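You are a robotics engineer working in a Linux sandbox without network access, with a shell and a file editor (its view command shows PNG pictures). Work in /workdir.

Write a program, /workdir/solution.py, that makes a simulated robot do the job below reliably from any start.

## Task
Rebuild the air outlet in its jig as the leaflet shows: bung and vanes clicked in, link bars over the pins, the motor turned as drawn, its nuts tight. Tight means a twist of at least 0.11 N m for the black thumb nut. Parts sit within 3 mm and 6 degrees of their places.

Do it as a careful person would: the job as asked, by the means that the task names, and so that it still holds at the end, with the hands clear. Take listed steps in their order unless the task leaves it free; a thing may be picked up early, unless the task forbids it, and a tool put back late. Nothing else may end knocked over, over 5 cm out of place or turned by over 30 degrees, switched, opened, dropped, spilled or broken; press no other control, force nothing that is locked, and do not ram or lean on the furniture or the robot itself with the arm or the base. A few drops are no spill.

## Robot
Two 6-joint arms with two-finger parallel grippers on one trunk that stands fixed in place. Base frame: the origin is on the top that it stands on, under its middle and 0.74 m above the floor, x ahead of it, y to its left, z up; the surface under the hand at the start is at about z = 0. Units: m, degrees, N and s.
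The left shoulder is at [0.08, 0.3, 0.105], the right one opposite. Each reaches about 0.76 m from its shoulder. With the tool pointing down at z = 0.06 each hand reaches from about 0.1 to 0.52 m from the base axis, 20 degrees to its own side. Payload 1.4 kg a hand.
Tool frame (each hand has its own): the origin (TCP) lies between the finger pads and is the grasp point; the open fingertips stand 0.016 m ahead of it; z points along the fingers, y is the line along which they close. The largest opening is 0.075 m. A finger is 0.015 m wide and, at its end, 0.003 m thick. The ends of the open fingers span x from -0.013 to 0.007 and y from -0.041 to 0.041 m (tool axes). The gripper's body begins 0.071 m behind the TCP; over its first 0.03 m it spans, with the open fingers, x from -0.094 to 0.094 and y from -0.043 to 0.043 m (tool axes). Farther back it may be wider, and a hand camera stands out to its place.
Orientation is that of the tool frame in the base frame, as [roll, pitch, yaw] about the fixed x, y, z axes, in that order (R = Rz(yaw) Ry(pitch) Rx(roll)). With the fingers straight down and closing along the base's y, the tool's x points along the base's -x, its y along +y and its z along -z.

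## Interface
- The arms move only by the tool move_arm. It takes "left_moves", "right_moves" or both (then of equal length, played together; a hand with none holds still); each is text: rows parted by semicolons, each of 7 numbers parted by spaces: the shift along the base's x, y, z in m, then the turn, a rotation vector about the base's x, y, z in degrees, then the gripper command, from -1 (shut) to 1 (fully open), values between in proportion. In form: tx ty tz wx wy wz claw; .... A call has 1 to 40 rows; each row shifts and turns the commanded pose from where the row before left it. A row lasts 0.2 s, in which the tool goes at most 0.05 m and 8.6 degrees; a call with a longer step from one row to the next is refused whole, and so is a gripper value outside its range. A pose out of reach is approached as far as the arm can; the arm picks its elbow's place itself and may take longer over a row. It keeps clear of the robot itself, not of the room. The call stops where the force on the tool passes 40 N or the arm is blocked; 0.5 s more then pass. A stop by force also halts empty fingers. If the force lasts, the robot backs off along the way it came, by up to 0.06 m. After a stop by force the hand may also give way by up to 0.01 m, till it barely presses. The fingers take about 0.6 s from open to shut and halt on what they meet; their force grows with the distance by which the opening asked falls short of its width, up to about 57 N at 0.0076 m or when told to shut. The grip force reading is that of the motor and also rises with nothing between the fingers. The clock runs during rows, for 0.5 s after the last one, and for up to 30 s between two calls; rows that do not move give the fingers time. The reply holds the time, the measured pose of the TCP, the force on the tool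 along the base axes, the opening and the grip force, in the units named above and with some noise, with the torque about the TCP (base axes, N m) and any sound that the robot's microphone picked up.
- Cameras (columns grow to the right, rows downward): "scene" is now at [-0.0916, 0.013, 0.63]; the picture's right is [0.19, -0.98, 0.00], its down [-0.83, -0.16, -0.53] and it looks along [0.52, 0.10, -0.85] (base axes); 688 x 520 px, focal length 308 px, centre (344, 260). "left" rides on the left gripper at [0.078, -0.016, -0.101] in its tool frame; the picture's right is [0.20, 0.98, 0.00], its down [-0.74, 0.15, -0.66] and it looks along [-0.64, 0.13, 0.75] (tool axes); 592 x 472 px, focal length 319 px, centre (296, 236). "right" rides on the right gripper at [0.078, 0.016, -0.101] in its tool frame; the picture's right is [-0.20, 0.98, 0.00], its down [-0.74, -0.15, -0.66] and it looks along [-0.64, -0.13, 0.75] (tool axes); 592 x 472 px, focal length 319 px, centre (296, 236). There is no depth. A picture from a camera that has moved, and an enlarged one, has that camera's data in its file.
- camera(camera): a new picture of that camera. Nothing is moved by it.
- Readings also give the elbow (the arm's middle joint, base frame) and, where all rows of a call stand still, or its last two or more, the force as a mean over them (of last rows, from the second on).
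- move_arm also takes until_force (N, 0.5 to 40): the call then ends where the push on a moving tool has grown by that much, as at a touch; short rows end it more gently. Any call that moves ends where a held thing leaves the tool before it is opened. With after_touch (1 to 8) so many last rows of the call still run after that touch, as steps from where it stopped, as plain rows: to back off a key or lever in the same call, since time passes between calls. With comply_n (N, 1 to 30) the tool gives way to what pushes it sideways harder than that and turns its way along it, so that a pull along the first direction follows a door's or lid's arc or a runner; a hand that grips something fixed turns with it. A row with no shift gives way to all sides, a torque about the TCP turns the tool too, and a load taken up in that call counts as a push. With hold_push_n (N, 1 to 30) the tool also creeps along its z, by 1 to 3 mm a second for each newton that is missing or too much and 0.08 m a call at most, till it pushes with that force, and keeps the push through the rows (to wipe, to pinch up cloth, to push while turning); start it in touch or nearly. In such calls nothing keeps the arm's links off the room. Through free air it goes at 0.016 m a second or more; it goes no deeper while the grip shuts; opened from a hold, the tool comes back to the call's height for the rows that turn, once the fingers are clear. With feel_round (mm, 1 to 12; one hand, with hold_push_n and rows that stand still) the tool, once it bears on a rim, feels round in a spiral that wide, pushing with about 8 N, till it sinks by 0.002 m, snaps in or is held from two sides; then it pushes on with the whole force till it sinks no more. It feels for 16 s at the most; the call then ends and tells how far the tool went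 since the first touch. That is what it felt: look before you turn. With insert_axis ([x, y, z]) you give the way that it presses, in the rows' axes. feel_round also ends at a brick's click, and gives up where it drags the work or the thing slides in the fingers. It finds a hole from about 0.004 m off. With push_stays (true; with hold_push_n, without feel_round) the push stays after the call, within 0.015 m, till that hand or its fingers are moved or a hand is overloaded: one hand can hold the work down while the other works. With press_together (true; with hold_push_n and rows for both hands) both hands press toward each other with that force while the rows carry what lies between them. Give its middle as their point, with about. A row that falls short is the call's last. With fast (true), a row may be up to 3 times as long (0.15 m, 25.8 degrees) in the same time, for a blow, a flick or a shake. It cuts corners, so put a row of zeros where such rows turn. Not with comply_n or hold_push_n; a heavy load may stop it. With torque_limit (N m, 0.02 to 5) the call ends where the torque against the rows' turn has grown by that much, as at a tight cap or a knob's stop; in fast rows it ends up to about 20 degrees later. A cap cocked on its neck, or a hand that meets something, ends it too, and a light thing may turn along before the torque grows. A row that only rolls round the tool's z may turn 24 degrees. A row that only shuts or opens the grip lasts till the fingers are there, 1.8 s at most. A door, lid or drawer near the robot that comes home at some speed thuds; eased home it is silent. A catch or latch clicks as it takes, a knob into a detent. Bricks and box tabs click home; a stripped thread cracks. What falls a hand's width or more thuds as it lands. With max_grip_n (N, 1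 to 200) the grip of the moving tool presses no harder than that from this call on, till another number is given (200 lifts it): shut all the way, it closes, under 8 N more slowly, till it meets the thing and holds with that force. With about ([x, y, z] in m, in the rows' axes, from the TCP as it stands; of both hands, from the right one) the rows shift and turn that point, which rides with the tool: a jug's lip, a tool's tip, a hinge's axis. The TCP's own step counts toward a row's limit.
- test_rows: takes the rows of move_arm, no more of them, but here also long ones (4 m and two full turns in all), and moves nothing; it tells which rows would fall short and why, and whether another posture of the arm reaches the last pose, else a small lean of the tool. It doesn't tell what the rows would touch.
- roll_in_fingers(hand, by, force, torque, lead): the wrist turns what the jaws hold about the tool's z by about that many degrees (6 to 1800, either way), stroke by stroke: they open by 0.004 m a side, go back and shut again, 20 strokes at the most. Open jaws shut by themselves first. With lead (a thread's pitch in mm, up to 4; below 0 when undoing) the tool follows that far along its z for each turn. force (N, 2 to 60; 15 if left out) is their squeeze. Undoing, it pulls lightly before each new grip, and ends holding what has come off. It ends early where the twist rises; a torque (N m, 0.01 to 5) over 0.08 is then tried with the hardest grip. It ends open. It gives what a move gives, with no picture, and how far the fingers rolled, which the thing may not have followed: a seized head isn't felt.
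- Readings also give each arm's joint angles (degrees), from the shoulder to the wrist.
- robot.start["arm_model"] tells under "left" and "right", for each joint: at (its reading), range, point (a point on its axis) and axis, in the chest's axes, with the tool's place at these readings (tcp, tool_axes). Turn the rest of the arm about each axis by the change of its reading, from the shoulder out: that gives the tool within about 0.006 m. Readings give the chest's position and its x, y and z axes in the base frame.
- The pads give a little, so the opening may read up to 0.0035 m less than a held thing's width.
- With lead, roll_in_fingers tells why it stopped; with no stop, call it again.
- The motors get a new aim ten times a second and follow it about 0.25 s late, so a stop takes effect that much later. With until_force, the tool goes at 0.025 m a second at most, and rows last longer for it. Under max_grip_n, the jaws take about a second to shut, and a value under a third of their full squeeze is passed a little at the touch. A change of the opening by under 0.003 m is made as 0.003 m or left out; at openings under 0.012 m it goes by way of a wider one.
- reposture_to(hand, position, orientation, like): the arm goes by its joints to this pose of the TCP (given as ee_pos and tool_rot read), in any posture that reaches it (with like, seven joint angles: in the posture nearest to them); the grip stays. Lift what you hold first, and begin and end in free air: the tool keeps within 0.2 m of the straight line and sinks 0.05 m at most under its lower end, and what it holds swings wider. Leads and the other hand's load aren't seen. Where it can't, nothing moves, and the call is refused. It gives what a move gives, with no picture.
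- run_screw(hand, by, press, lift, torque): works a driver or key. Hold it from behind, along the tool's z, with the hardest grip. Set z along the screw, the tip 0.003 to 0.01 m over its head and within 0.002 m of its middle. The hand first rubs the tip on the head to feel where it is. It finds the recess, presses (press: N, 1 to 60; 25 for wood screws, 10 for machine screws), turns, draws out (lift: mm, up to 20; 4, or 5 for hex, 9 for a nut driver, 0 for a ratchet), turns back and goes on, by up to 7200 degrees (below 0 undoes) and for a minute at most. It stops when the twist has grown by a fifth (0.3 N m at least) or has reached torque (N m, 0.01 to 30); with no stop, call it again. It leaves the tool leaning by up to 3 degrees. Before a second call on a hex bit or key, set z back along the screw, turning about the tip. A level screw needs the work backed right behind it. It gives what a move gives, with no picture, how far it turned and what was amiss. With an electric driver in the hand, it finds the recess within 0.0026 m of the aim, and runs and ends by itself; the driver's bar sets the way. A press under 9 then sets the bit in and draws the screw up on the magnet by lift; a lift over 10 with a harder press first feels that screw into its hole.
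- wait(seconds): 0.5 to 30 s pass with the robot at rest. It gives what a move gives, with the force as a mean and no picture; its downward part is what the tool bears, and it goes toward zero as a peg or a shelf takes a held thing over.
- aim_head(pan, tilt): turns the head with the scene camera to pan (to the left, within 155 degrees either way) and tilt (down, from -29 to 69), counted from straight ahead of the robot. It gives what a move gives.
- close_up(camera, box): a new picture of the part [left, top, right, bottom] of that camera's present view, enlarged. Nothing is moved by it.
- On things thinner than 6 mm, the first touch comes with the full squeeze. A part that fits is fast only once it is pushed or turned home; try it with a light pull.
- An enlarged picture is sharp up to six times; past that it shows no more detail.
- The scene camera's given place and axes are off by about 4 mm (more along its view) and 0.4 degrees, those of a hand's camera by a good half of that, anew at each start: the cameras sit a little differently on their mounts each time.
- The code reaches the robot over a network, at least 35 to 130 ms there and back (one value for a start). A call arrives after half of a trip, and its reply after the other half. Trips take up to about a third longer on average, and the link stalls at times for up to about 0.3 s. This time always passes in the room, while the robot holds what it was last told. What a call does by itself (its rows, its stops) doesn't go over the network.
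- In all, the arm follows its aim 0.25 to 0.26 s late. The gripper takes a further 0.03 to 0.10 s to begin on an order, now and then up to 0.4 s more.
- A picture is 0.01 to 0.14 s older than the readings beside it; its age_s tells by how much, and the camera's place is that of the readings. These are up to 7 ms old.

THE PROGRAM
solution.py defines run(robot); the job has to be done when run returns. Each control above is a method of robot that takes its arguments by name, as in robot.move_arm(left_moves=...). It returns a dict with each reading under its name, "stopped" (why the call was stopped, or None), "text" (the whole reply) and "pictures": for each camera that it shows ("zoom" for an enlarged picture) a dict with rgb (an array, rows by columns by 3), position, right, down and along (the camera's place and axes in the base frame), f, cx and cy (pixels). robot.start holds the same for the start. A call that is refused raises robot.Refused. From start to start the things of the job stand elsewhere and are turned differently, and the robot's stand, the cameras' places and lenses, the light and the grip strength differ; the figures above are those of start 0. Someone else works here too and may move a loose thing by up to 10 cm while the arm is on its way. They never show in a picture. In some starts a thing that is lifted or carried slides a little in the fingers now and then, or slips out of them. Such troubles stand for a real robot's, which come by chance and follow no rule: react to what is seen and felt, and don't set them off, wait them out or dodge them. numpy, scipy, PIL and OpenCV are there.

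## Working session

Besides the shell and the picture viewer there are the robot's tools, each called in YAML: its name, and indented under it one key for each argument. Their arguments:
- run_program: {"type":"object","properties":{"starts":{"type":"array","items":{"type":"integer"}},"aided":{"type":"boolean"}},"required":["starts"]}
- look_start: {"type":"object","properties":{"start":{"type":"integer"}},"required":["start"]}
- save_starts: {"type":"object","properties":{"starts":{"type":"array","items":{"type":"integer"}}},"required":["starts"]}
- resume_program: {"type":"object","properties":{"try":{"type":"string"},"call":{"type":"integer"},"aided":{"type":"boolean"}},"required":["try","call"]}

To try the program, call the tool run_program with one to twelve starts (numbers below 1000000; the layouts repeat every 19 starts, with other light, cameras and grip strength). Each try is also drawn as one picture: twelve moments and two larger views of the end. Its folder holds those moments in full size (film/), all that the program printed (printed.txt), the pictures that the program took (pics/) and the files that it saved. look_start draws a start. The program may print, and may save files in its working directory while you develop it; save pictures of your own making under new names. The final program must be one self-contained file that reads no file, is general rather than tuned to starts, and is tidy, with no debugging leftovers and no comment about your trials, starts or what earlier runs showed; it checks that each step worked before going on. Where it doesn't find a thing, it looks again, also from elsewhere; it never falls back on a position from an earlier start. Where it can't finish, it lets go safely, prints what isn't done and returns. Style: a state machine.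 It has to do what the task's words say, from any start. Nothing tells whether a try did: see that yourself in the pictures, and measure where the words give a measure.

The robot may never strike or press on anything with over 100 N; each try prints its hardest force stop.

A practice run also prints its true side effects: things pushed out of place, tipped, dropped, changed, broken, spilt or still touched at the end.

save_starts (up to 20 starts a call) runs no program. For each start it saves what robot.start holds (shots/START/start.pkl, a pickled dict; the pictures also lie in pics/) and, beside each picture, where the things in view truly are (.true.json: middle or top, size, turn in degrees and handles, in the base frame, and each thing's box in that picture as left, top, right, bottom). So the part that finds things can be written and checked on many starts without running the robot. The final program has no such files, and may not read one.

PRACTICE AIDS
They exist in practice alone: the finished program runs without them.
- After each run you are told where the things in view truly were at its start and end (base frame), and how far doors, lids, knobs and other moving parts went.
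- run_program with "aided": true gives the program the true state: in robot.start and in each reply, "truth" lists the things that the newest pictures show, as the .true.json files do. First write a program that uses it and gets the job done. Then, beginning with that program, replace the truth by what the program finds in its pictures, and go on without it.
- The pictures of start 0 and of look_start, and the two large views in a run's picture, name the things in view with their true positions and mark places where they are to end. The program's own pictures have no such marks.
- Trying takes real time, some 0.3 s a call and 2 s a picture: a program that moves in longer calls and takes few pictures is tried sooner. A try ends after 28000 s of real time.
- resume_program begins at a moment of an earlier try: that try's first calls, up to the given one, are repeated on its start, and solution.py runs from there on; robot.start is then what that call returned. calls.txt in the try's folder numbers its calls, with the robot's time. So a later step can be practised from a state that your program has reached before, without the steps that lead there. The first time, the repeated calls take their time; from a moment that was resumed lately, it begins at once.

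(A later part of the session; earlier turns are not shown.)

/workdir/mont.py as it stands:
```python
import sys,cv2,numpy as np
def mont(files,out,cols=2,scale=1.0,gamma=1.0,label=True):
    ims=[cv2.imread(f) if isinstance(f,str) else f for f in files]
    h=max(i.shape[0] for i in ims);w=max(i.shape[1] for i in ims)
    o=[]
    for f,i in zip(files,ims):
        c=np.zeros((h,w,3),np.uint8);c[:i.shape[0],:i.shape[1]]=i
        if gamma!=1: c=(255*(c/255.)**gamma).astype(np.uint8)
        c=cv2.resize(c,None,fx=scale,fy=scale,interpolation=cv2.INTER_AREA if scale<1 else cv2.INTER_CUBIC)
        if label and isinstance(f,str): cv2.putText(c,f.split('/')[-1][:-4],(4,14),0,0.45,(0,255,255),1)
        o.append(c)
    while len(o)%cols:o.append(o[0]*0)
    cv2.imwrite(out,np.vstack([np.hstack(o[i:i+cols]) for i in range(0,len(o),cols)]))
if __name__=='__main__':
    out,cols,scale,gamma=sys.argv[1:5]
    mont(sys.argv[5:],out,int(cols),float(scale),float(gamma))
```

run_program:
  starts: [57,58,59,60,61,62,63,64,65,66,67,68]

```text
start 57: the program ran to its end; ended at 1208 s after 545 calls; force stops 0; side effects: none; picture: runs/033_start57/film.png
truly, at the start (base frame, m): link bar middle [0.384, 0.477, 0.021], turned -112.0 degrees; link bar middle [0.43, 0.459, 0.021], turned -112.0 degrees; swing motor middle [0.371, -0.34, 0.019], turned -14.0 degrees; air vane middle [0.475, 0.282, 0.042], turned -95.0 degrees; air vane middle [0.471, 0.242, 0.042], turned -95.0 degrees; air vane middle [0.467, 0.202, 0.042], turned -95.0 degrees; air vane middle [0.464, 0.162, 0.042], turned -95.0 degrees; air vane middle [0.434, -0.113, 0.042], turned -96.0 degrees; air vane middle [0.43, -0.153, 0.042], turned -96.0 degrees; air vane middle [0.426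, -0.193, 0.042], turned -96.0 degrees; air vane middle [0.422, -0.233, 0.042], turned -96.0 degrees; black thumb nut middle [0.236, -0.189, 0.009], turned -10.0 degrees; black thumb nut middle [0.506, -0.105, 0.009], turned 124.0 degrees; drain bung middle [0.521, -0.312, 0.013], turned 178.0 degrees; motor board middle [0.402, -0.36, 0.01], turned -90.0 degrees; vane board middle [0.473, 0.222, 0.01], turned -95.0 degrees
truly, at the end (base frame, m): link bar middle [0.335, 0.162, 0.065], turned 90.0 degrees; link bar middle [0.335, -0.005, 0.065], turned 90.0 degrees; swing motor middle [0.319, -0.127, 0.021], turned -90.0 degrees; air vane middle [0.314, 0.22, 0.044], turned -90.0 degrees; air vane middle [0.314, 0.182, 0.044], turned -90.0 degrees; air vane middle [0.314, 0.144, 0.044], turned -90.0 degrees; air vane middle [0.314, 0.106, 0.044], turned -90.0 degrees; air vane middle [0.314, 0.052, 0.044], turned -90.0 degrees; air vane middle [0.314, 0.014, 0.044], turned -90.0 degrees; air vane middle [0.314, -0.025, 0.044], turned -90.0 degrees; air vane middle [0.314, -0.063, 0.044], turned -90.0 degrees; black thumb nut middle [0.291, -0.123, 0.034], turned 123.0 degrees; black thumb nut middle [0.345, -0.123, 0.034], turned -108.0 degrees; drain bung middle [0.306, 0.258, 0.024], turned -22.0 degrees; motor board middle [0.402, -0.36, 0.01], turned -90.0 degrees; vane board middle [0.433, -0.173, 0.01], turned -96.0 degrees
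The outlet is rebuilt.
calls 545 real 1907

start 58: the program ran to its end; ended at 1217 s after 507 calls; force stops 0; side effects: none; picture: runs/033_start58/film.png
truly, at the start (base frame, m): link bar middle [0.233, 0.342, 0.021], turned -70.0 degrees; link bar middle [0.281, 0.359, 0.021], turned -70.0 degrees; swing motor middle [0.397, -0.396, 0.011], turned 163.0 degrees; air vane middle [0.394, 0.11, 0.042], turned -103.0 degrees; air vane middle [0.385, 0.071, 0.042], turned -103.0 degrees; air vane middle [0.376, 0.032, 0.042], turned -103.0 degrees; air vane middle [0.368, -0.007, 0.042], turned -103.0 degrees; air vane middle [0.4, -0.19, 0.042], turned -73.0 degrees; air vane middle [0.412, -0.228, 0.042], turned -73.0 degrees; air vane middle [0.424, -0.266, 0.042], turned -73.0 degrees; air vane middle [0.436, -0.304, 0.042], turned -73.0 degrees; black thumb nut middle [0.38, -0.542, 0.009], turned -173.0 degrees; black thumb nut middle [0.53, -0.315, 0.009], turned -64.0 degrees; drain bung middle [0.201, -0.367, 0.013], turned 72.0 degrees; motor board middle [0.293, -0.42, 0.01], turned -90.0 degrees; link board middle [0.257, 0.35, 0.009], turned -70.0 degrees
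truly, at the end (base frame, m): link bar middle [0.285, -0.105, 0.065], turned -90.0 degrees; link bar middle [0.285, 0.063, 0.065], turned -90.0 degrees; swing motor middle [0.267, -0.226, 0.021], turned -90.0 degrees; air vane middle [0.264, 0.12, 0.044], turned -90.0 degrees; air vane middle [0.264, 0.082, 0.044], turned -90.0 degrees; air vane middle [0.264, 0.044, 0.044], turned -90.0 degrees; air vane middle [0.264, 0.006, 0.044], turned -90.0 degrees; air vane middle [0.264, -0.048, 0.044], turned -90.0 degrees; air vane middle [0.264, -0.086, 0.044], turned -90.0 degrees; air vane middle [0.264, -0.124, 0.044], turned -90.0 degrees; air vane middle [0.264, -0.163, 0.044], turned -90.0 degrees; black thumb nut middle [0.241, -0.223, 0.034], turned -171.0 degrees; black thumb nut middle [0.295, -0.223, 0.034], turned -157.0 degrees; drain bung middle [0.256, 0.158, 0.024], turned 5.0 degrees; link board middle [0.257, 0.35, 0.009], turned -70.0 degrees; motor board middle [0.293, -0.42, 0.01], turned -90.0 degrees
The outlet is rebuilt.
calls 507 real 1902

start 59: the program ran to its end; ended at 1286 s after 568 calls; force stops 0; side effects: none; picture: runs/033_start59/film.png
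truly, at the start (base frame, m): link bar middle [0.279, 0.398, 0.021], turned -56.0 degrees; link bar middle [0.321, 0.426, 0.021], turned -56.0 degrees; swing motor middle [0.16, -0.157, 0.011], turned -91.0 degrees; air vane middle [0.418, 0.224, 0.042], turned -80.0 degrees; air vane middle [0.425, 0.185, 0.042], turned -80.0 degrees; air vane middle [0.432, 0.146, 0.042], turned -80.0 degrees; air vane middle [0.44, 0.106, 0.042], turned -80.0 degrees; air vane middle [0.419, -0.053, 0.042], turned -89.0 degrees; air vane middle [0.42, -0.093, 0.042], turned -89.0 degrees; air vane middle [0.421, -0.133, 0.042], turned -89.0 degrees; air vane middle [0.421, -0.173, 0.042], turned -89.0 degrees; black thumb nut middle [0.521, -0.294, 0.009], turned -72.0 degrees; black thumb nut middle [0.396, -0.255, 0.009], turned 112.0 degrees; drain bung middle [0.249, -0.381, 0.021], turned -78.0 degrees; vane board middle [0.433, 0.166, 0.01], turned -80.0 degrees; link board middle [0.3, 0.412, 0.009], turned -56.0 degrees
truly, at the end (base frame, m): link bar middle [0.335, -0.005, 0.065], turned -90.0 degrees; link bar middle [0.335, 0.163, 0.065], turned 90.0 degrees; swing motor middle [0.318, -0.126, 0.021], turned -90.0 degrees; air vane middle [0.314, 0.22, 0.044], turned -90.0 degrees; air vane middle [0.314, 0.182, 0.044], turned -90.0 degrees; air vane middle [0.314, 0.144, 0.044], turned -90.0 degrees; air vane middle [0.314, 0.106, 0.044], turned -90.0 degrees; air vane middle [0.314, 0.052, 0.044], turned -90.0 degrees; air vane middle [0.314, 0.014, 0.044], turned -90.0 degrees; air vane middle [0.314, -0.024, 0.044], turned -90.0 degrees; air vane middle [0.314, -0.062, 0.044], turned -90.0 degrees; black thumb nut middle [0.291, -0.123, 0.034], turned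 142.0 degrees; black thumb nut middle [0.345, -0.123, 0.034], turned -135.0 degrees; drain bung middle [0.306, 0.258, 0.024], turned -146.0 degrees; motor board middle [0.254, -0.32, 0.01], turned -79.0 degrees; link board middle [0.3, 0.412, 0.009], turned -56.0 degrees
nut 2: it is not where it was
The outlet is rebuilt.
calls 568 real 1958

start 60: the program ran to its end; ended at 1240 s after 563 calls; force stops 0; side effects: none; picture: runs/033_start60/film.png
truly, at the start (base frame, m): link bar middle [0.211, 0.393, 0.021], turned -68.0 degrees; link bar middle [0.258, 0.412, 0.021], turned -68.0 degrees; swing motor middle [0.46, -0.383, 0.011], turned 118.0 degrees; air vane middle [0.434, 0.252, 0.042], turned -83.0 degrees; air vane middle [0.439, 0.212, 0.042], turned -83.0 degrees; air vane middle [0.443, 0.172, 0.042], turned -83.0 degrees; air vane middle [0.448, 0.132, 0.042], turned -83.0 degrees; air vane middle [0.439, -0.135, 0.042], turned -90.0 degrees; air vane middle [0.439, -0.175, 0.042], turned -90.0 degrees; air vane middle [0.439, -0.215, 0.042], turned -90.0 degrees; air vane middle [0.439, -0.255, 0.042], turned -90.0 degrees; black thumb nut middle [0.506, -0.269, 0.009], turned -146.0 degrees; black thumb nut middle [0.149, -0.205, 0.009], turned -110.0 degrees; drain bung middle [0.401, -0.055, 0.013], turned -26.0 degrees; motor board middle [0.343, -0.37, 0.01], turned -90.0 degrees; vane board middle [0.443, -0.195, 0.01], turned -90.0 degrees
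truly, at the end (base frame, m): link bar middle [0.336, -0.056, 0.065], turned 90.0 degrees; link bar middle [0.335, 0.112, 0.065], turned 90.0 degrees; swing motor middle [0.318, -0.176, 0.021], turned -90.0 degrees; air vane middle [0.314, 0.17, 0.044], turned -90.0 degrees; air vane middle [0.314, 0.132, 0.044], turned -90.0 degrees; air vane middle [0.314, 0.094, 0.044], turned -90.0 degrees; air vane middle [0.314, 0.056, 0.044], turned -90.0 degrees; air vane middle [0.314, 0.002, 0.044], turned -90.0 degrees; air vane middle [0.314, -0.036, 0.044], turned -90.0 degrees; air vane middle [0.314, -0.074, 0.044], turned -90.0 degrees; air vane middle [0.314, -0.112, 0.044], turned -90.0 degrees; black thumb nut middle [0.291, -0.173, 0.034], turned 132.0 degrees; black thumb nut middle [0.345, -0.173, 0.034], turned 159.0 degrees; drain bung middle [0.306, 0.208, 0.024], turned -4.0 degrees; motor board middle [0.343, -0.37, 0.01], turned -90.0 degrees; link board middle [0.235, 0.403, 0.009], turned -68.0 degrees
The outlet is rebuilt.
calls 563 real 1975

start 61: the program ran to its end; ended at 1242 s after 537 calls; force stops 0; side effects: none; picture: runs/033_start61/film.png
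truly, at the start (base frame, m): link bar middle [0.224, 0.211, 0.021], turned -122.0 degrees; link bar middle [0.267, 0.185, 0.021], turned -122.0 degrees; swing motor middle [0.437, -0.704, 0.011], turned 132.0 degrees; air vane middle [0.43, 0.088, 0.042], turned -87.0 degrees; air vane middle [0.432, 0.048, 0.042], turned -87.0 degrees; air vane middle [0.434, 0.008, 0.042], turned -87.0 degrees; air vane middle [0.436, -0.032, 0.042], turned -87.0 degrees; air vane middle [0.424, -0.238, 0.042], turned -97.0 degrees; air vane middle [0.419, -0.277, 0.042], turned -97.0 degrees; air vane middle [0.415, -0.317, 0.042], turned -97.0 degrees; air vane middle [0.41, -0.357, 0.042], turned -97.0 degrees; black thumb nut middle [0.231, -0.483, 0.009], turned 150.0 degrees; black thumb nut middle [0.085, -0.586, 0.009], turned 59.0 degrees; vane board middle [0.421, -0.298, 0.01], turned -97.0 degrees; outlet frame middle [0.318, -0.195, 0.022], turned -90.0 degrees; link board middle [0.245, 0.198, 0.009], turned -122.0 degrees
truly, at the end (base frame, m): link bar middle [0.335, -0.087, 0.065], turned 90.0 degrees; link bar middle [0.335, -0.256, 0.065], turned -90.0 degrees; swing motor middle [0.318, -0.376, 0.021], turned -90.0 degrees; air vane middle [0.314, -0.03, 0.044], turned -90.0 degrees; air vane middle [0.314, -0.068, 0.044], turned -90.0 degrees; air vane middle [0.314, -0.106, 0.044], turned -90.0 degrees; air vane middle [0.314, -0.144, 0.044], turned -90.0 degrees; air vane middle [0.314, -0.198, 0.044], turned -90.0 degrees; air vane middle [0.314, -0.236, 0.044], turned -90.0 degrees; air vane middle [0.314, -0.274, 0.044], turned -90.0 degrees; air vane middle [0.314, -0.312, 0.044], turned -90.0 degrees; black thumb nut middle [0.345, -0.373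, 0.034], turned -147.0 degrees; black thumb nut middle [0.291, -0.373, 0.034], turned 143.0 degrees; drain bung middle [0.306, 0.008, 0.024], turned -3.0 degrees; outlet frame middle [0.318, -0.195, 0.022], turned -90.0 degrees; link board middle [0.245, 0.198, 0.009], turned -122.0 degrees
The outlet is rebuilt.
calls 537 real 1886

start 62: the program ran to its end; ended at 1283 s after 539 calls; force stops 0; side effects: none; picture: runs/033_start62/film.png
truly, at the start (base frame, m): link bar middle [0.306, 0.484, 0.021], turned -71.0 degrees; link bar middle [0.353, 0.5, 0.021], turned -71.0 degrees; swing motor middle [0.456, -0.262, 0.011], turned 32.0 degrees; air vane middle [0.384, 0.352, 0.042], turned -72.0 degrees; air vane middle [0.396, 0.314, 0.042], turned -72.0 degrees; air vane middle [0.408, 0.275, 0.042], turned -72.0 degrees; air vane middle [0.42, 0.237, 0.042], turned -72.0 degrees; air vane middle [0.391, 0.043, 0.042], turned -83.0 degrees; air vane middle [0.396, 0.004, 0.042], turned -83.0 degrees; air vane middle [0.402, -0.036, 0.042], turned -83.0 degrees; air vane middle [0.407, -0.076, 0.042], turned -83.0 degrees; black thumb nut middle [0.157, 0.035, 0.009], turned -89.0 degrees; black thumb nut middle [0.095, -0.018, 0.009], turned -157.0 degrees; drain bung middle [0.463, -0.134, 0.013], turned 147.0 degrees; vane board middle [0.406, 0.296, 0.01], turned -72.0 degrees; motor board middle [0.293, -0.27, 0.01], turned -90.0 degrees
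truly, at the end (base frame, m): link bar middle [0.285, 0.044, 0.065], turned 90.0 degrees; link bar middle [0.286, 0.213, 0.065], turned 90.0 degrees; swing motor middle [0.267, -0.077, 0.021], turned -90.0 degrees; air vane middle [0.264, 0.27, 0.044], turned -90.0 degrees; air vane middle [0.264, 0.232, 0.044], turned -91.0 degrees; air vane middle [0.264, 0.194, 0.044], turned -90.0 degrees; air vane middle [0.264, 0.156, 0.044], turned -90.0 degrees; air vane middle [0.264, 0.102, 0.044], turned -90.0 degrees; air vane middle [0.264, 0.064, 0.044], turned -90.0 degrees; air vane middle [0.264, 0.026, 0.044], turned -90.0 degrees; air vane middle [0.264, -0.012, 0.044], turned -90.0 degrees; black thumb nut middle [0.295, -0.073, 0.034], turned 129.0 degrees; black thumb nut middle [0.241, -0.073, 0.034], turned -99.0 degrees; drain bung middle [0.256, 0.308, 0.024], turned -136.0 degrees; motor board middle [0.293, -0.27, 0.01], turned -90.0 degrees; vane board middle [0.406, 0.296, 0.01], turned -72.0 degrees
The outlet is rebuilt.
calls 539 real 1919

start 63: the program ran to its end; ended at 1898 s after 884 calls; force stops 0; side effects: w outlet nut0 is still touched; picture: runs/033_start63/film.png
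truly, at the start (base frame, m): link bar middle [0.323, 0.397, 0.021], turned -79.0 degrees; link bar middle [0.372, 0.406, 0.021], turned -79.0 degrees; swing motor middle [0.152, -0.381, 0.011], turned 113.0 degrees; air vane middle [0.42, 0.205, 0.042], turned -83.0 degrees; air vane middle [0.425, 0.165, 0.042], turned -83.0 degrees; air vane middle [0.43, 0.126, 0.042], turned -83.0 degrees; air vane middle [0.435, 0.086, 0.042], turned -83.0 degrees; air vane middle [0.447, -0.122, 0.042], turned -88.0 degrees; air vane middle [0.448, -0.162, 0.042], turned -88.0 degrees; air vane middle [0.449, -0.202, 0.042], turned -88.0 degrees; air vane middle [0.45, -0.242, 0.042], turned -88.0 degrees; black thumb nut middle [0.291, -0.435, 0.017], turned -101.0 degrees; black thumb nut middle [0.531, -0.398, 0.009], turned -64.0 degrees; drain bung middle [0.18, -0.197, 0.013], turned -155.0 degrees; motor board middle [0.343, -0.37, 0.01], turned -90.0 degrees; link board middle [0.347, 0.401, 0.009], turned -79.0 degrees
truly, at the end (base frame, m): link bar middle [0.335, -0.056, 0.065], turned 90.0 degrees; link bar middle [0.335, 0.112, 0.065], turned 90.0 degrees; swing motor middle [0.318, -0.176, 0.021], turned -90.0 degrees; air vane middle [0.314, 0.17, 0.044], turned -90.0 degrees; air vane middle [0.314, 0.132, 0.044], turned -90.0 degrees; air vane middle [0.314, 0.094, 0.044], turned -90.0 degrees; air vane middle [0.314, 0.056, 0.044], turned -90.0 degrees; air vane middle [0.31, 0.02, 0.027], turned -65.0 degrees; air vane middle [0.314, -0.036, 0.044], turned -90.0 degrees; air vane middle [0.314, -0.074, 0.044], turned -90.0 degrees; air vane middle [0.314, -0.112, 0.044], turned -90.0 degrees; black thumb nut middle [0.291, -0.173, 0.034], turned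 9.0 degrees; black thumb nut middle [0.345, -0.173, 0.034], turned -134.0 degrees; drain bung middle [0.306, 0.208, 0.024], turned -82.0 degrees; vane board middle [0.453, -0.182, 0.01], turned -89.0 degrees; outlet frame middle [0.318, 0.005, 0.022], turned -90.0 degrees
vane 5, insert: stopped in row 19 (right hand): the held thing left the tool; the commanded pose is now the measured one
vane 5: it is not where it was
vane 5, find: it is not found
vane 5, find: it is not found
vane 5, plan: no hand can bring it to its place
vane 5, find: it is not found
vane 5, plan: no hand can bring it to its place
vane 5, plan: no hand can bring it to its place
vane 5, plan: no hand can bring it to its place
SKIPPED vane 5
nut 2, pick: the hand does not get round it
nut 2, plan: no hand can bring it to its place
nut 2, pick: the hand does not get round it
nut 2, plan: no hand can bring it to its place
nut 2, set_down: stopped in row 6 (right hand): the held thing left the tool; the commanded pose is now the measured one
nut 2: it is not where it was
CUT OFF in nut 2
calls 884 real 2714

start 64: the program ran to its end; ended at 1275 s after 572 calls; force stops 0; side effects: none; picture: runs/033_start64/film.png
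truly, at the start (base frame, m): link bar middle [0.299, 0.346, 0.021], turned -93.0 degrees; link bar middle [0.349, 0.344, 0.021], turned -93.0 degrees; swing motor middle [0.129, -0.45, 0.011], turned -1.0 degrees; air vane middle [0.412, 0.22, 0.042], turned -79.0 degrees; air vane middle [0.419, 0.181, 0.042], turned -79.0 degrees; air vane middle [0.426, 0.141, 0.042], turned -79.0 degrees; air vane middle [0.434, 0.102, 0.042], turned -79.0 degrees; air vane middle [0.479, -0.035, 0.042], turned -105.0 degrees; air vane middle [0.469, -0.074, 0.042], turned -105.0 degrees; air vane middle [0.458, -0.112, 0.042], turned -105.0 degrees; air vane middle [0.448, -0.151, 0.042], turned -105.0 degrees; black thumb nut middle [0.469, -0.29, 0.009], turned -141.0 degrees; black thumb nut middle [0.267, -0.265, 0.009], turned -39.0 degrees; drain bung middle [0.505, -0.243, 0.013], turned -88.0 degrees; link board middle [0.324, 0.345, 0.009], turned -93.0 degrees; motor board middle [0.343, -0.37, 0.01], turned -90.0 degrees
truly, at the end (base frame, m): link bar middle [0.335, 0.112, 0.065], turned 90.0 degrees; link bar middle [0.335, -0.055, 0.065], turned 90.0 degrees; swing motor middle [0.317, -0.177, 0.021], turned -90.0 degrees; air vane middle [0.314, 0.17, 0.044], turned -90.0 degrees; air vane middle [0.314, 0.132, 0.044], turned -90.0 degrees; air vane middle [0.314, 0.094, 0.044], turned -90.0 degrees; air vane middle [0.314, 0.056, 0.044], turned -90.0 degrees; air vane middle [0.314, 0.002, 0.044], turned -90.0 degrees; air vane middle [0.314, -0.036, 0.044], turned -90.0 degrees; air vane middle [0.314, -0.074, 0.044], turned -90.0 degrees; air vane middle [0.314, -0.112, 0.044], turned -90.0 degrees; black thumb nut middle [0.291, -0.173, 0.034],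 turned 107.0 degrees; black thumb nut middle [0.345, -0.173, 0.034], turned 159.0 degrees; drain bung middle [0.306, 0.208, 0.024], turned 63.0 degrees; link board middle [0.324, 0.345, 0.009], turned -93.0 degrees; motor board middle [0.343, -0.37, 0.01], turned -90.0 degrees
The outlet is rebuilt.
calls 572 real 2040

start 65: the program ran to its end; ended at 1383 s after 626 calls; force stops 0; side effects: none; picture: runs/033_start65/film.png
truly, at the start (base frame, m): link bar middle [0.23, 0.424, 0.021], turned -111.0 degrees; link bar middle [0.277, 0.406, 0.021], turned -111.0 degrees; swing motor middle [0.183, -0.276, 0.011], turned -40.0 degrees; air vane middle [0.484, 0.26, 0.042], turned -85.0 degrees; air vane middle [0.488, 0.22, 0.042], turned -85.0 degrees; air vane middle [0.491, 0.181, 0.042], turned -85.0 degrees; air vane middle [0.495, 0.141, 0.042], turned -85.0 degrees; air vane middle [0.44, -0.034, 0.042], turned -65.0 degrees; air vane middle [0.456, -0.071, 0.042], turned -65.0 degrees; air vane middle [0.473, -0.107, 0.042], turned -65.0 degrees; air vane middle [0.49, -0.143, 0.042], turned -65.0 degrees; black thumb nut middle [0.466, -0.294, 0.009], turned -172.0 degrees; black thumb nut middle [0.243, -0.395, 0.009], turned -148.0 degrees; drain bung middle [0.416, -0.217, 0.013], turned -50.0 degrees; motor board middle [0.343, -0.37, 0.01], turned -90.0 degrees; vane board middle [0.493, 0.201, 0.01], turned -85.0 degrees
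truly, at the end (base frame, m): link bar middle [0.335, 0.113, 0.065], turned 90.0 degrees; link bar middle [0.335, -0.056, 0.065], turned 90.0 degrees; swing motor middle [0.318, -0.176, 0.021], turned -90.0 degrees; air vane middle [0.314, 0.17, 0.044], turned -90.0 degrees; air vane middle [0.314, 0.132, 0.044], turned -90.0 degrees; air vane middle [0.314, 0.094, 0.044], turned -90.0 degrees; air vane middle [0.314, 0.056, 0.044], turned -90.0 degrees; air vane middle [0.314, 0.002, 0.044], turned -90.0 degrees; air vane middle [0.314, -0.036, 0.044], turned -90.0 degrees; air vane middle [0.314, -0.074, 0.044], turned -90.0 degrees; air vane middle [0.314, -0.112, 0.044], turned -90.0 degrees; black thumb nut middle [0.345, -0.173, 0.034], turned -157.0 degrees; black thumb nut middle [0.291, -0.173, 0.034], turned 89.0 degrees; drain bung middle [0.306, 0.208, 0.024], turned -68.0 degrees; motor board middle [0.343, -0.37, 0.01], turned -90.0 degrees; link board middle [0.254, 0.415, 0.009], turned -111.0 degrees
The outlet is rebuilt.
calls 626 real 2144

start 66: the program ran to its end; ended at 1253 s after 554 calls; force stops 0; side effects: none; picture: runs/033_start66/film.png
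truly, at the start (base frame, m): link bar middle [0.342, 0.396, 0.021], turned -79.0 degrees; link bar middle [0.392, 0.406, 0.021], turned -79.0 degrees; swing motor middle [0.59, -0.401, 0.011], turned 32.0 degrees; air vane middle [0.43, 0.206, 0.042], turned -78.0 degrees; air vane middle [0.438, 0.167, 0.042], turned -78.0 degrees; air vane middle [0.446, 0.128, 0.042], turned -78.0 degrees; air vane middle [0.454, 0.089, 0.042], turned -78.0 degrees; air vane middle [0.412, -0.045, 0.042], turned -76.0 degrees; air vane middle [0.422, -0.083, 0.042], turned -76.0 degrees; air vane middle [0.432, -0.122, 0.042], turned -76.0 degrees; air vane middle [0.442, -0.161, 0.042], turned -76.0 degrees; black thumb nut middle [0.468, -0.276, 0.009], turned 58.0 degrees; black thumb nut middle [0.249, -0.31, 0.009], turned -93.0 degrees; drain bung middle [0.58, -0.258, 0.013], turned 73.0 degrees; motor board middle [0.343, -0.37, 0.01], turned -90.0 degrees; link board middle [0.367, 0.401, 0.009], turned -79.0 degrees
truly, at the end (base frame, m): link bar middle [0.336, -0.055, 0.065], turned 90.0 degrees; link bar middle [0.335, 0.113, 0.065], turned 90.0 degrees; swing motor middle [0.319, -0.176, 0.021], turned -90.0 degrees; air vane middle [0.314, 0.17, 0.044], turned -90.0 degrees; air vane middle [0.314, 0.132, 0.044], turned -90.0 degrees; air vane middle [0.314, 0.094, 0.044], turned -90.0 degrees; air vane middle [0.314, 0.056, 0.044], turned -90.0 degrees; air vane middle [0.314, 0.002, 0.044], turned -90.0 degrees; air vane middle [0.314, -0.036, 0.044], turned -90.0 degrees; air vane middle [0.314, -0.074, 0.044], turned -90.0 degrees; air vane middle [0.314, -0.112, 0.044], turned -90.0 degrees; black thumb nut middle [0.345, -0.173, 0.034], turned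 -111.0 degrees; black thumb nut middle [0.291, -0.173, 0.034], turned 99.0 degrees; drain bung middle [0.306, 0.208, 0.024], turned -100.0 degrees; motor board middle [0.343, -0.37, 0.01], turned -90.0 degrees; link board middle [0.367, 0.401, 0.009], turned -79.0 degrees
motor, pick: the hand does not get round it
The outlet is rebuilt.
calls 554 real 1991

start 67: the program ran to its end; ended at 1240 s after 548 calls; force stops 0; side effects: none; picture: runs/033_start67/film.png
truly, at the start (base frame, m): link bar middle [0.187, 0.46, 0.021], turned -118.0 degrees; swing motor middle [0.166, -0.253, 0.011], turned 0.0 degrees; air vane middle [0.424, 0.373, 0.042], turned -87.0 degrees; air vane middle [0.426, 0.333, 0.042], turned -87.0 degrees; air vane middle [0.428, 0.293, 0.042], turned -87.0 degrees; air vane middle [0.431, 0.253, 0.042], turned -87.0 degrees; air vane middle [0.454, 0.018, 0.042], turned -83.0 degrees; air vane middle [0.459, -0.022, 0.042], turned -83.0 degrees; air vane middle [0.463, -0.062, 0.042], turned -83.0 degrees; air vane middle [0.468, -0.101, 0.042], turned -83.0 degrees; black thumb nut middle [0.451, -0.284, 0.017], turned 102.0 degrees; black thumb nut middle [0.551, -0.093, 0.009], turned -78.0 degrees; drain bung middle [0.216, -0.36, 0.013], turned 107.0 degrees; vane board middle [0.431, 0.313, 0.01], turned -87.0 degrees; motor board middle [0.396, -0.285, 0.01], turned -86.0 degrees; outlet frame middle [0.318, 0.105, 0.022], turned -90.0 degrees
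truly, at the end (base frame, m): link bar middle [0.335, 0.212, 0.065], turned 90.0 degrees; link bar middle [0.336, 0.045, 0.065], turned 90.0 degrees; swing motor middle [0.319, -0.077, 0.021], turned -90.0 degrees; air vane middle [0.314, 0.27, 0.044], turned -90.0 degrees; air vane middle [0.314, 0.232, 0.044], turned -91.0 degrees; air vane middle [0.314, 0.194, 0.044], turned -90.0 degrees; air vane middle [0.314, 0.156, 0.044], turned -90.0 degrees; air vane middle [0.314, 0.102, 0.044], turned -90.0 degrees; air vane middle [0.314, 0.064, 0.044], turned -90.0 degrees; air vane middle [0.314, 0.026, 0.044], turned -90.0 degrees; air vane middle [0.314, -0.012, 0.044], turned -90.0 degrees; black thumb nut middle [0.291, -0.073, 0.034], turned 147.0 degrees; black thumb nut middle [0.345, -0.073, 0.034], turned -89.0 degrees; drain bung middle [0.306, 0.308, 0.024], turned -24.0 degrees; motor board middle [0.396, -0.285, 0.01], turned -86.0 degrees; vane board middle [0.432, 0.314, 0.01], turned -87.0 degrees
nut 2, plan: no hand can bring it to its place
The outlet is rebuilt.
calls 548 real 1907

start 68: the program ran to its end; ended at 1295 s after 547 calls; force stops 0; side effects: none; picture: runs/033_start68/film.png
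truly, at the start (base frame, m): link bar middle [0.234, 0.343, 0.021], turned -74.0 degrees; link bar middle [0.282, 0.357, 0.021], turned -74.0 degrees; swing motor middle [0.307, -0.333, 0.016], turned -39.0 degrees; air vane middle [0.372, 0.1, 0.042], turned -83.0 degrees; air vane middle [0.376, 0.061, 0.042], turned -83.0 degrees; air vane middle [0.381, 0.021, 0.042], turned -83.0 degrees; air vane middle [0.385, -0.019, 0.042], turned -83.0 degrees; air vane middle [0.397, -0.204, 0.042], turned -84.0 degrees; air vane middle [0.401, -0.244, 0.042], turned -84.0 degrees; air vane middle [0.405, -0.284, 0.042], turned -84.0 degrees; air vane middle [0.409, -0.323, 0.042], turned -84.0 degrees; black thumb nut middle [0.091, -0.428, 0.009], turned -4.0 degrees; black thumb nut middle [0.425, -0.549, 0.009], turned -36.0 degrees; drain bung middle [0.404, -0.462, 0.013], turned -21.0 degrees; vane board middle [0.407, -0.263, 0.01], turned -84.0 degrees; link board middle [0.258, 0.35, 0.009], turned -74.0 degrees
truly, at the end (base frame, m): link bar middle [0.285, -0.105, 0.065], turned 90.0 degrees; link bar middle [0.285, 0.062, 0.065], turned 90.0 degrees; swing motor middle [0.268, -0.227, 0.021], turned -90.0 degrees; air vane middle [0.264, 0.12, 0.044], turned -90.0 degrees; air vane middle [0.264, 0.082, 0.044], turned -90.0 degrees; air vane middle [0.264, 0.044, 0.044], turned -90.0 degrees; air vane middle [0.264, 0.006, 0.044], turned -90.0 degrees; air vane middle [0.264, -0.048, 0.044], turned -90.0 degrees; air vane middle [0.264, -0.086, 0.044], turned -90.0 degrees; air vane middle [0.264, -0.124, 0.044], turned -90.0 degrees; air vane middle [0.264, -0.162, 0.044], turned -90.0 degrees; black thumb nut middle [0.295, -0.223, 0.034], turned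 -129.0 degrees; black thumb nut middle [0.241, -0.223, 0.034], turned -149.0 degrees; drain bung middle [0.256, 0.158, 0.024], turned 63.0 degrees; link board middle [0.258, 0.35, 0.009], turned -74.0 degrees; motor board middle [0.293, -0.42, 0.01], turned -90.0 degrees
The outlet is rebuilt.
calls 547 real 1997
```

```bash
cd /workdir; grep -n "vane 5 pick" -A60 runs/033_start63/log.txt | grep -v "survey\|frame " | cut -c1-180 | head -50; ls runs/033_start63 | grep -v "^n[0-9]" | tr '\n' ' '; ls runs/033_start63/film
```

```text
229: 168 vane 5 pick t277 real455 left F[ 0.5  0.3 -2.5] gap 33.6
230- 173    fit vane board OK sup 0.81 n483 col 0.71 sh 1.00 at [ 453.1 -179.4   36.3] yaw 2 up 1.00 moved [ 0.7  0.2 -1.7 -0.1  0.3  0. ] n067
231- 174       steer [-2.2 -0.5 -2.1] F[0.4 0.4 1.2] gap 34.1
232- 175    fit vane board OK sup 0.88 n478 col 0.57 sh 0.52 at [ 452.9 -179.8   36. ] yaw 2 up 1.00 moved [-0.3 -0.4 -0.3 -0.   0.1 -0. ] n068
233- 176       steer [0.4 0.5 0.2] F[-0.1  1.1  1.3] gap 34.1
234- 178       steer [ 0.1  0.1 -3.1] off [ 132.1 -124.2   13.7] [-0.3  0.6  1.8] F[-0.6 -0.1 -1.7] gap 2.4
235- 178 vane 5 insert t297 real479 right off [ 132.1 -124.2   13.7] [-0.3  0.6  1.8] F[-0.6 -0.1 -1.7] gap 2.4
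236- 179    !! None stopped in row 19 (right hand): the held thing left the tool; the commanded pose is now the measured one
237- 180   SETBACK Stopped('stopped in row 19 (right hand): the held thing left the tool; the commanded pose is now the measured one')
238- 180 vane 5 recover t302 real488 right off [-0.4  0.8 25. ] [-0.   0.4  0.2] F[ 0.1 -0.5 -0.4] gap 0.0
239- 181 vane 5 choose t303 real489 right F[0.4 0.4 0. ] gap 19.9
240- 181 vane 5 plan t303 real489 right F[0.4 0.4 0. ] gap 19.9
241- 181   move left final cost 0.7 to [320.    4.9  21. ] lean 15>15
242: 181 vane 5 pick t303 real489 right F[0.4 0.4 0. ] gap 19.9
243- 186    fit vane NO sup 0.07 n16 col 0.95 sh 0.83 at [318.7  -1.1  42.8] yaw -177 up 1.00 moved [-2.9  6.4 -1.1  0.3  0.4  3.4] n069
244- 186 vane 5 find t316 real501 left F[-2.7  4.7 -1.8] gap 33.6
247- 188    fit vane NO sup 0.19 n19 col 0.99 sh 1.00 at [774.3 647.3   1.3] yaw 40 up -0.08 moved [-2.6  2.3 10.  -0.6 -2.5 -0.5] n070
248- 188    fit vane NO sup 0.38 n33 col 0.96 sh 1.00 at [777.4 648.7  -3.5] yaw 35 up -0.22 moved [-0.5  4.4  9.5 -8.9  1.   8. ] n071
249- 189    fit vane NO sup 0.17 n18 col 0.98 sh 1.00 at [755.2 632.8   5.6] yaw 41 up -0.08 moved [  6.7  -0.8  -6.8  -0.5 -12.4  -1. ] n072
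250- 189    fit vane NO sup 0.40 n38 col 0.96 sh 1.00 at [753.8 631.1   1.8] yaw 46 up -0.19 moved [  7.1   1.2  -6.   -8.6 -18.5   7.5] n073
251- 190    fit vane NO sup 0.19 n17 col 0.88 sh 0.73 at [ 803.6 -387.3    6. ] yaw -43 up -0.08 moved [ 3.7 -1.2 -5.3 -0.3 -5.2 -0.3] n074
252- 190    fit vane NO sup 0.34 n32 col 0.87 sh 0.92 at [ 804.7 -383.9   -0. ] yaw -51 up -0.23 moved [-0.2  1.9 -2.  -9.2  0.5 11. ] n075
255- 193    fit vane NO sup 0.23 n18 col 0.94 sh 0.70 at [ 810.3 -383.9    3.9] yaw -26 up -0.07 moved [-0.5  1.1 -5.8  0.2  0.1  0.1] n076
256- 193    fit vane NO sup 0.48 n67 col 0.92 sh 0.92 at [ 813.7 -378.4   -4.4] yaw -26 up -0.13 moved [ 0.7  8.6  1.3 -3.5 -1.3 16. ] n077
257- 194    fit vane NO sup 0.02 n15 col 0.89 sh 1.00 at [526.2 630.4   3.2] yaw 33 up -0.07 moved [ 1.3  1.5 -1.9 -0.1 -3.3 -0.2] n078
258- 194    fit vane NO sup 0.34 n32 col 0.99 sh 1.00 at [534.2 624.3   3.1] yaw 33 up -0.27 moved [  6.   -1.8 -10.6 -12.1  -4.5   8.4] n079
259- 195    fit vane NO sup 0.24 n61 col 0.94 sh 0.88 at [305.6  21.7  24.2] yaw -82 up -0.06 moved [-1.8  1.9 -3.   0.8  3.2  0.3] n080
260- 195    fit vane NO sup 0.24 n71 col 0.97 sh 0.92 at [302.2  25.   27.1] yaw -73 up -0.04 moved [-1.8  0.2 -5.1  1.4 -6.6  8.6] n081
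263- 198    fit vane NO sup 0.19 n43 col 0.99 sh 0.94 at [  65.6 -213.9    4.8] yaw -136 up -0.08 moved [ 2.4 -0.5  1.4 -0.3 -7.3 -1.1] n082
264- 198    fit vane NO sup 0.22 n44 col 0.99 sh 1.00 at [  66.4 -221.4    2.2] yaw 61 up 0.17 moved [ 6.4  7.8  1.2 14.2 -2.  -1.2] n083
265- 199    fit vane NO sup 0.16 n38 col 0.96 sh 0.98 at [  78.1 -218.1    5.2] yaw 148 up -0.07 moved [ 2.6 -1.   6.   0.1  5.   0.4] n084
266- 199    fit vane NO sup 0.20 n42 col 0.99 sh 1.00 at [  74.2 -214.2    7.6] yaw 150 up -0.04 moved [  8.1  -4.    4.1   1.3   3.9 -20.2] n085
269- 202    fit vane NO sup 0.11 n16 col 0.99 sh 1.00 at [823.1 627.    2.6] yaw 56 up -0.08 moved [-9.7 -1.4  5.9  0.3  2.7 -0.1] n086
270- 202    fit vane NO sup 0.27 n31 col 0.97 sh 1.00 at [828.2 625.5  -5.5] yaw -26 up -0.16 moved [ 3.6  9.9 -8.1 -4.5  2.8 18. ] n087
271- 203    fit vane NO sup 0.09 n12 col 0.99 sh 1.00 at [849.3 636.3  -3. ] yaw 167 up -0.07 moved [ -0.5  -8.5 -12.1  -0.1   3.5  -0.5] n088
272- 203    fit vane NO sup 0.10 n13 col 0.96 sh 0.98 at [850.5 637.3   1.4] yaw 165 up 0.12 moved [ -0.6  -8.5 -10.5 -10.8   1.3  -5. ] n089
275- 206    fit vane NO sup 0.12 n17 col 0.94 sh 0.81 at [  61.  -224.8    3.3] yaw 66 up -0.07 moved [ 4.1  0.8  7.2  0.2 -7.6 -0.7] n090
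276- 206    fit vane NO sup 0.13 n35 col 0.99 sh 0.89 at [  66.3 -216.1    5.9] yaw -117 up -0.28 moved [-10.9  -6.   -3.  -12.3   5.   -0.1] n091
277- 207    fit vane NO sup 0.22 n21 col 0.95 sh 1.00 at [ 788.2 -639.4   -4.2] yaw -40 up -0.07 moved [ -1.6  -8.1   8.4   0.  -10.1   0.9] n092
278- 207    fit vane NO sup 0.45 n33 col 0.96 sh 1.00 at [ 793.7 -637.4  -10.7] yaw -26 up -0.34 moved [ -2.   -9.5   4.   15.9   1.9 -10.9] n093
279- 208    fit vane NO sup 0.19 n23 col 0.99 sh 1.00 at [ 804.9 -394.4    3.4] yaw -44 up -0.08 moved [ 1.1  0.7  3.7 -0.3 -6.9 -0.6] n094
280- 208    fit vane NO sup 0.43 n41 col 0.88 sh 1.00 at [ 803.7 -396.5   -3.5] yaw -52 up -0.30 moved [  0.4   3.7   1.8 -13.5  -1.5  13.6] n095
283- 211    fit vane NO sup 0.25 n40 col 0.94 sh 0.97 at [  57.8 -220.6    4.6] yaw 79 up -0.07 moved [-8.3 -0.4 -7.9  0.3 12.6  0.1] n096
284- 211    fit vane NO sup 0.29 n39 col 0.99 sh 0.81 at [  49.7 -219.3    3.1] yaw -90 up 0.09 moved [-5.5  5.6 -1.3  9.5  1.9  3.7] n097
287- 214    fit vane NO sup 0.09 n14 col 0.93 sh 1.00 at [802.  649.7   0.2] yaw 171 up -0.07 moved [ 5.3 -4.6 -1.9 -0.3 -3.8  0.3] n099
288- 214    fit vane NO sup 0.06 n13 col 0.99 sh 1.00 at [802.8 652.1  -0.6] yaw 169 up -0.25 moved [ 4.4 -0.2  1.1 10.3 -4.1 10.8] n100
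289- 215    fit vane NO sup 0.02 n12 col 0.93 sh 1.00 at [779.8 641.7   7.3] yaw 33 up -0.07 moved [ 4.7 -2.1 -9.5 -0.  -2.1 -0.1] n101
290- 215    fit vane NO sup 0.07 n10 col 0.98 sh 1.00 at [770.9 645.6   1.3] yaw 26 up -0.43 moved [ -0.   -3.6   0.1 -22.1  -1.   20.4] n102
292- 217    fit vane NO sup 0.22 n33 col 0.93 sh 0.86 at [ 54.1 247.1   5.7] yaw -179 up -0.07 moved [ 3.4 -0.7 -6.4 -0.  -2.4 -0.2] n103
293- 217    fit vane NO sup 0.25 n57 col 0.96 sh 1.00 at [ 54.8 226.4   3.9] yaw -179 up 0.33 moved [  9.8 -10.1  -1.3 -23.3  -1.2  -2.5] n104
calls.txt dump.pkl film film.png leaf.png log.txt pics printed.txt snap0056.z snap0084.z snap0104.z snap0125.z snap0147.z snap0168.z snap0181.z snap0279.z snap0380.z snap0382.z snap0474.z snap0477.z snap0480.z snap0483.z snap0506.z snap0529.z snap0554.z snap0577.z snap0597.z snap0634.z snap0720.z snap0732.z snap0736.z snap0761.z snap0762.z snap0785.z solution.py 00_0s.png
01_43s.png
02_99s.png
03_165s.png
04_265s.png
05_413s.png
06_683s.png
07_813s.png
08_1012s.png
09_1249s.png
10_1548s.png
11_1898s.png
```

View /workdir/runs/033_start63/film.png

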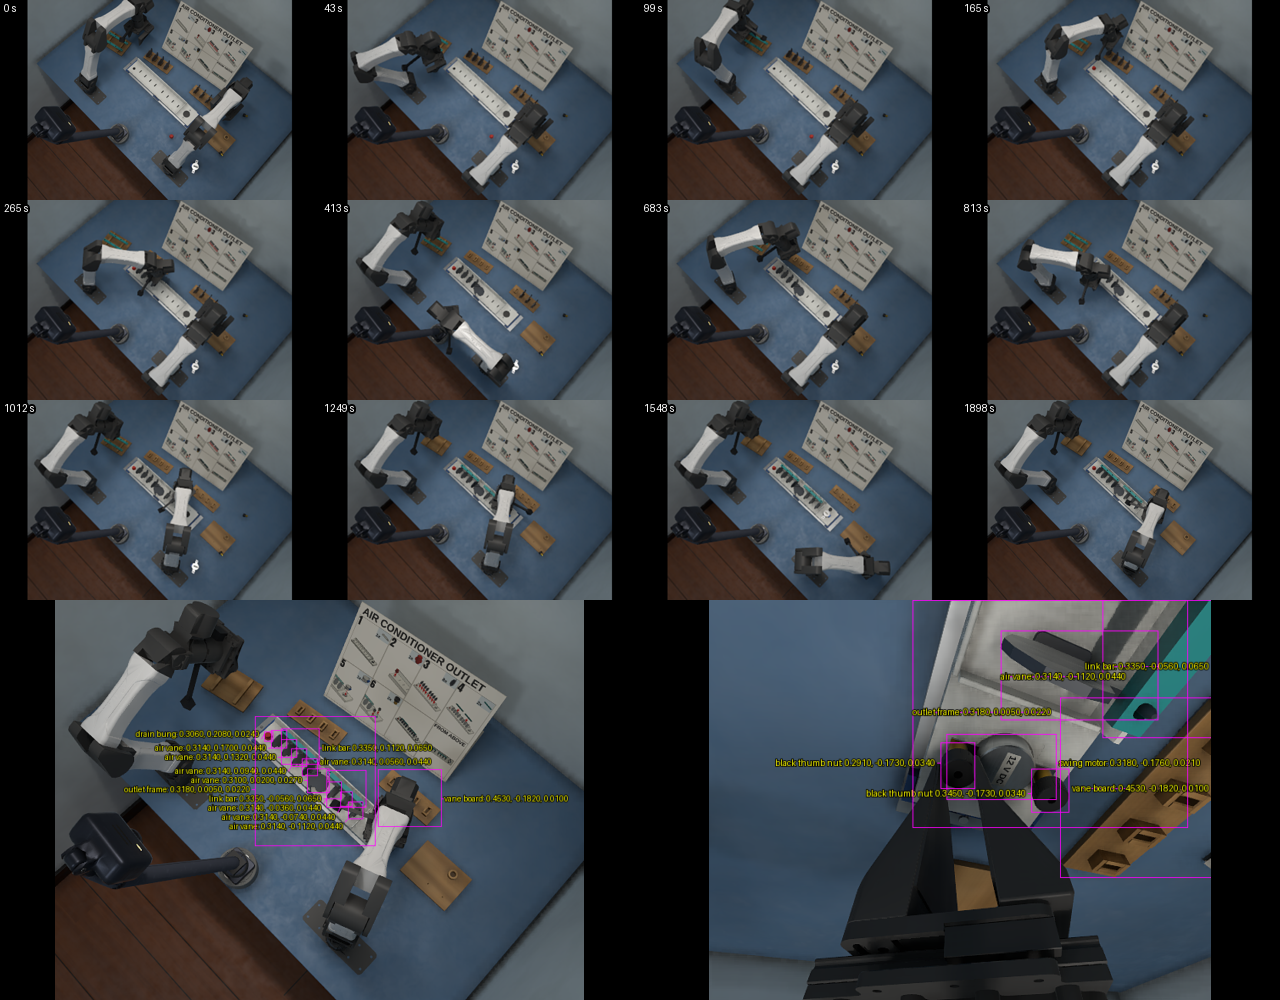

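```bash
cd /workdir; awk '$1>=180 && $1<=484' runs/033_start63/log.txt | grep "fit vane" | grep -E "at \[ ?(2[89]|3[0-3])[0-9]\.[0-9 ] +-?[0-4]?[0-9]\." | cut -c1-150; awk '$1>=180 && $1<=484' runs/033_start63/log.txt | grep "SETBACK\|move " | cut -c1-120; python3 mont.py tmp/m.png 3 0.7 1 runs/033_start63/n069.jpg runs/033_start63/n080.jpg runs/033_start63/n081.jpg
```

```text
 186    fit vane NO sup 0.07 n16 col 0.95 sh 0.83 at [318.7  -1.1  42.8] yaw -177 up 1.00 moved [-2.9  6.4 -1.1  0.3  0.4  3.4] n069
 195    fit vane NO sup 0.24 n61 col 0.94 sh 0.88 at [305.6  21.7  24.2] yaw -82 up -0.06 moved [-1.8  1.9 -3.   0.8  3.2  0.3] n080
 195    fit vane NO sup 0.24 n71 col 0.97 sh 0.92 at [302.2  25.   27.1] yaw -73 up -0.04 moved [-1.8  0.2 -5.1  1.4 -6.6  8.6] n081
 279    fit vane NO sup 0.26 n24 col 0.74 sh 0.28 at [316.    9.   20.8] yaw -2 up 1.00 moved [ -0.3   2.8 -23.   -3.    0.7  -1.6] n172
 335    fit vane NO sup 0.17 n29 col 0.83 sh 0.73 at [311.4  24.7  26.4] yaw -130 up -0.08 moved [ 2.6  1.2  3.   0.5 -7.3  0.8] n239
 335    fit vane NO sup 0.09 n17 col 0.90 sh 0.70 at [319.6  27.1  26.3] yaw 179 up 0.23 moved [  5.6  -6.1  -0.4 -17.6  -5.8   1.5] n240
 379    fit vane NO sup 0.27 n67 col 0.90 sh 0.92 at [299.4  11.6  32.5] yaw -67 up -0.07 moved [ 3.6 -6.3 -9.8 -0.1 -2.1 -0.3] n284
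 379    fit vane OK sup 0.79 n258 col 0.96 sh 0.97 at [312.3  23.1  26.8] yaw 140 up -0.05 moved [ 11.4  -1.5   3.    2.6 -22.5  -8.8] n285
 380    fit vane NO sup 0.31 n23 col 0.77 sh 0.39 at [312.5   5.2  34. ] yaw -1 up 1.00 moved [-3.4  1.3 -9.7  2.7 -0.3 -0.5] n286
 382    fit vane NO sup 0.46 n140 col 0.92 sh 0.95 at [310.3  20.4  28.6] yaw 140 up -0.09 moved [  7.5  -3.7   1.3  -1.1 -17.1  -2.2] n288
 382    fit vane OK sup 0.78 n255 col 0.93 sh 0.97 at [312.4  23.   27. ] yaw 140 up -0.05 moved [  8.8  -1.4  -1.7   2.3 -17.6  -8.6] n289
 384    fit vane NO sup 0.29 n57 col 0.86 sh 0.75 at [317.3  18.7  24.1] yaw -126 up -0.07 moved [  3.6  -1.7  -3.6  -0.2 -16.1   1.7] n291
 384    fit vane NO sup 0.37 n66 col 0.96 sh 0.72 at [310.8  14.2  25.9] yaw 33 up 0.41 moved [  5.9  10.6   2.3  27.8 -13.7   5. ] n292
 394    fit vane NO sup 0.24 n59 col 0.89 sh 0.86 at [309.5  19.7  25.6] yaw -78 up -0.08 moved [-0.3  0.3 -0.   0.6  2.7  0.2] n304
 394    fit vane NO sup 0.24 n67 col 0.89 sh 0.77 at [309.   12.9  25.6] yaw 23 up 0.20 moved [ 1.   6.2  1.2 15.5 -3.6  2.1] n305
 423    fit vane NO sup 0.23 n35 col 0.91 sh 0.81 at [308.7  12.9  29.1] yaw -143 up -0.07 moved [ 4.1  3.5 -0.8  0.3 -8.4 -0.4] n336
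 423    fit vane NO sup 0.29 n44 col 0.91 sh 0.81 at [308.9  18.8  27.4] yaw -144 up -0.01 moved [ 0.2  0.4  3.5 -3.1 -9.3 -3.7] n337
 433    fit vane NO sup 0.29 n68 col 0.92 sh 1.00 at [312.7  29.3  28.5] yaw 88 up -0.07 moved [ 5.8 -2.7 -3.8  0.   3.4  0.6] n344
 433    fit vane NO sup 0.28 n81 col 0.94 sh 0.72 at [307.1  20.2  23. ] yaw -113 up -0.10 moved [ 1.6  1.7  3.7 -1.5  2.3  0.1] n345
 473    fit vane NO sup 0.25 n73 col 0.96 sh 1.00 at [306.   22.   26.8] yaw 48 up -0.08 moved [ 6.   1.4  0.5  0.6 -4.2 -0.7] n390
 473    fit vane NO sup 0.23 n60 col 0.99 sh 0.98 at [309.5  13.1  29.1] yaw 165 up -0.01 moved [-0.8  3.5  0.5 -3.3  0.2 17.4] n391
 474    fit vane NO sup 0.14 n25 col 0.79 sh 0.73 at [308.5   6.6  35.8] yaw -1 up 1.00 moved [-5.8  1.6 -7.7  0.1 -4.5 -0.8] n392
 477    fit vane NO sup 0.56 n154 col 0.99 sh 1.00 at [310.2  18.3  29.9] yaw 140 up -0.07 moved [-1.6 -4.6 -0.8 -0.1 -0.1 -3.8] n396
 477    fit vane OK sup 0.83 n267 col 0.98 sh 1.00 at [312.6  23.4  26.5] yaw 140 up -0.05 moved [ 0.1 -0.6 -6.   1.2 -0.6 -7.5] n397
 480    fit vane NO sup 0.41 n126 col 0.97 sh 0.88 at [314.   25.9  24. ] yaw 131 up -0.07 moved [ 13.1   1.6   0.9   0.5 -17.5  -2.1] n401
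 480    fit vane OK sup 0.83 n246 col 0.98 sh 1.00 at [312.9  23.4  26.3] yaw 140 up -0.05 moved [ 14.5  -1.2   4.7   2.8 -26.8  -9. ] n402
 483    fit vane NO sup 0.29 n28 col 0.94 sh 0.98 at [312.5  19.   26.2] yaw -113 up -0.07 moved [-2.2  0.6  0.8 -0.2  2.2 -0.2] n406
 483    fit vane OK sup 0.83 n230 col 0.99 sh 1.00 at [312.8  23.9  26.4] yaw 140 up -0.05 moved [ 15.1  -1.4   6.1   2.9 -29.   -9.1] n407
 180   SETBACK Stopped('stopped in row 19 (right hand): the held thing left the tool; the commanded pose is now the meas
 181   move left final cost 0.7 to [320.    4.9  21. ] lean 15>15
 279   SETBACK Setback('it is not found')
 380   SETBACK Setback('it is not found')
 382   SETBACK Setback('no hand can bring it to its place')
 474   SETBACK Setback('it is not found')
 477   SETBACK Setback('no hand can bring it to its place')
 480   SETBACK Setback('no hand can bring it to its place')
 483   SETBACK Setback('no hand can bring it to its place')
 483   move right final cost 0.5 to [320.  -33.1  21. ] lean 10>10
```

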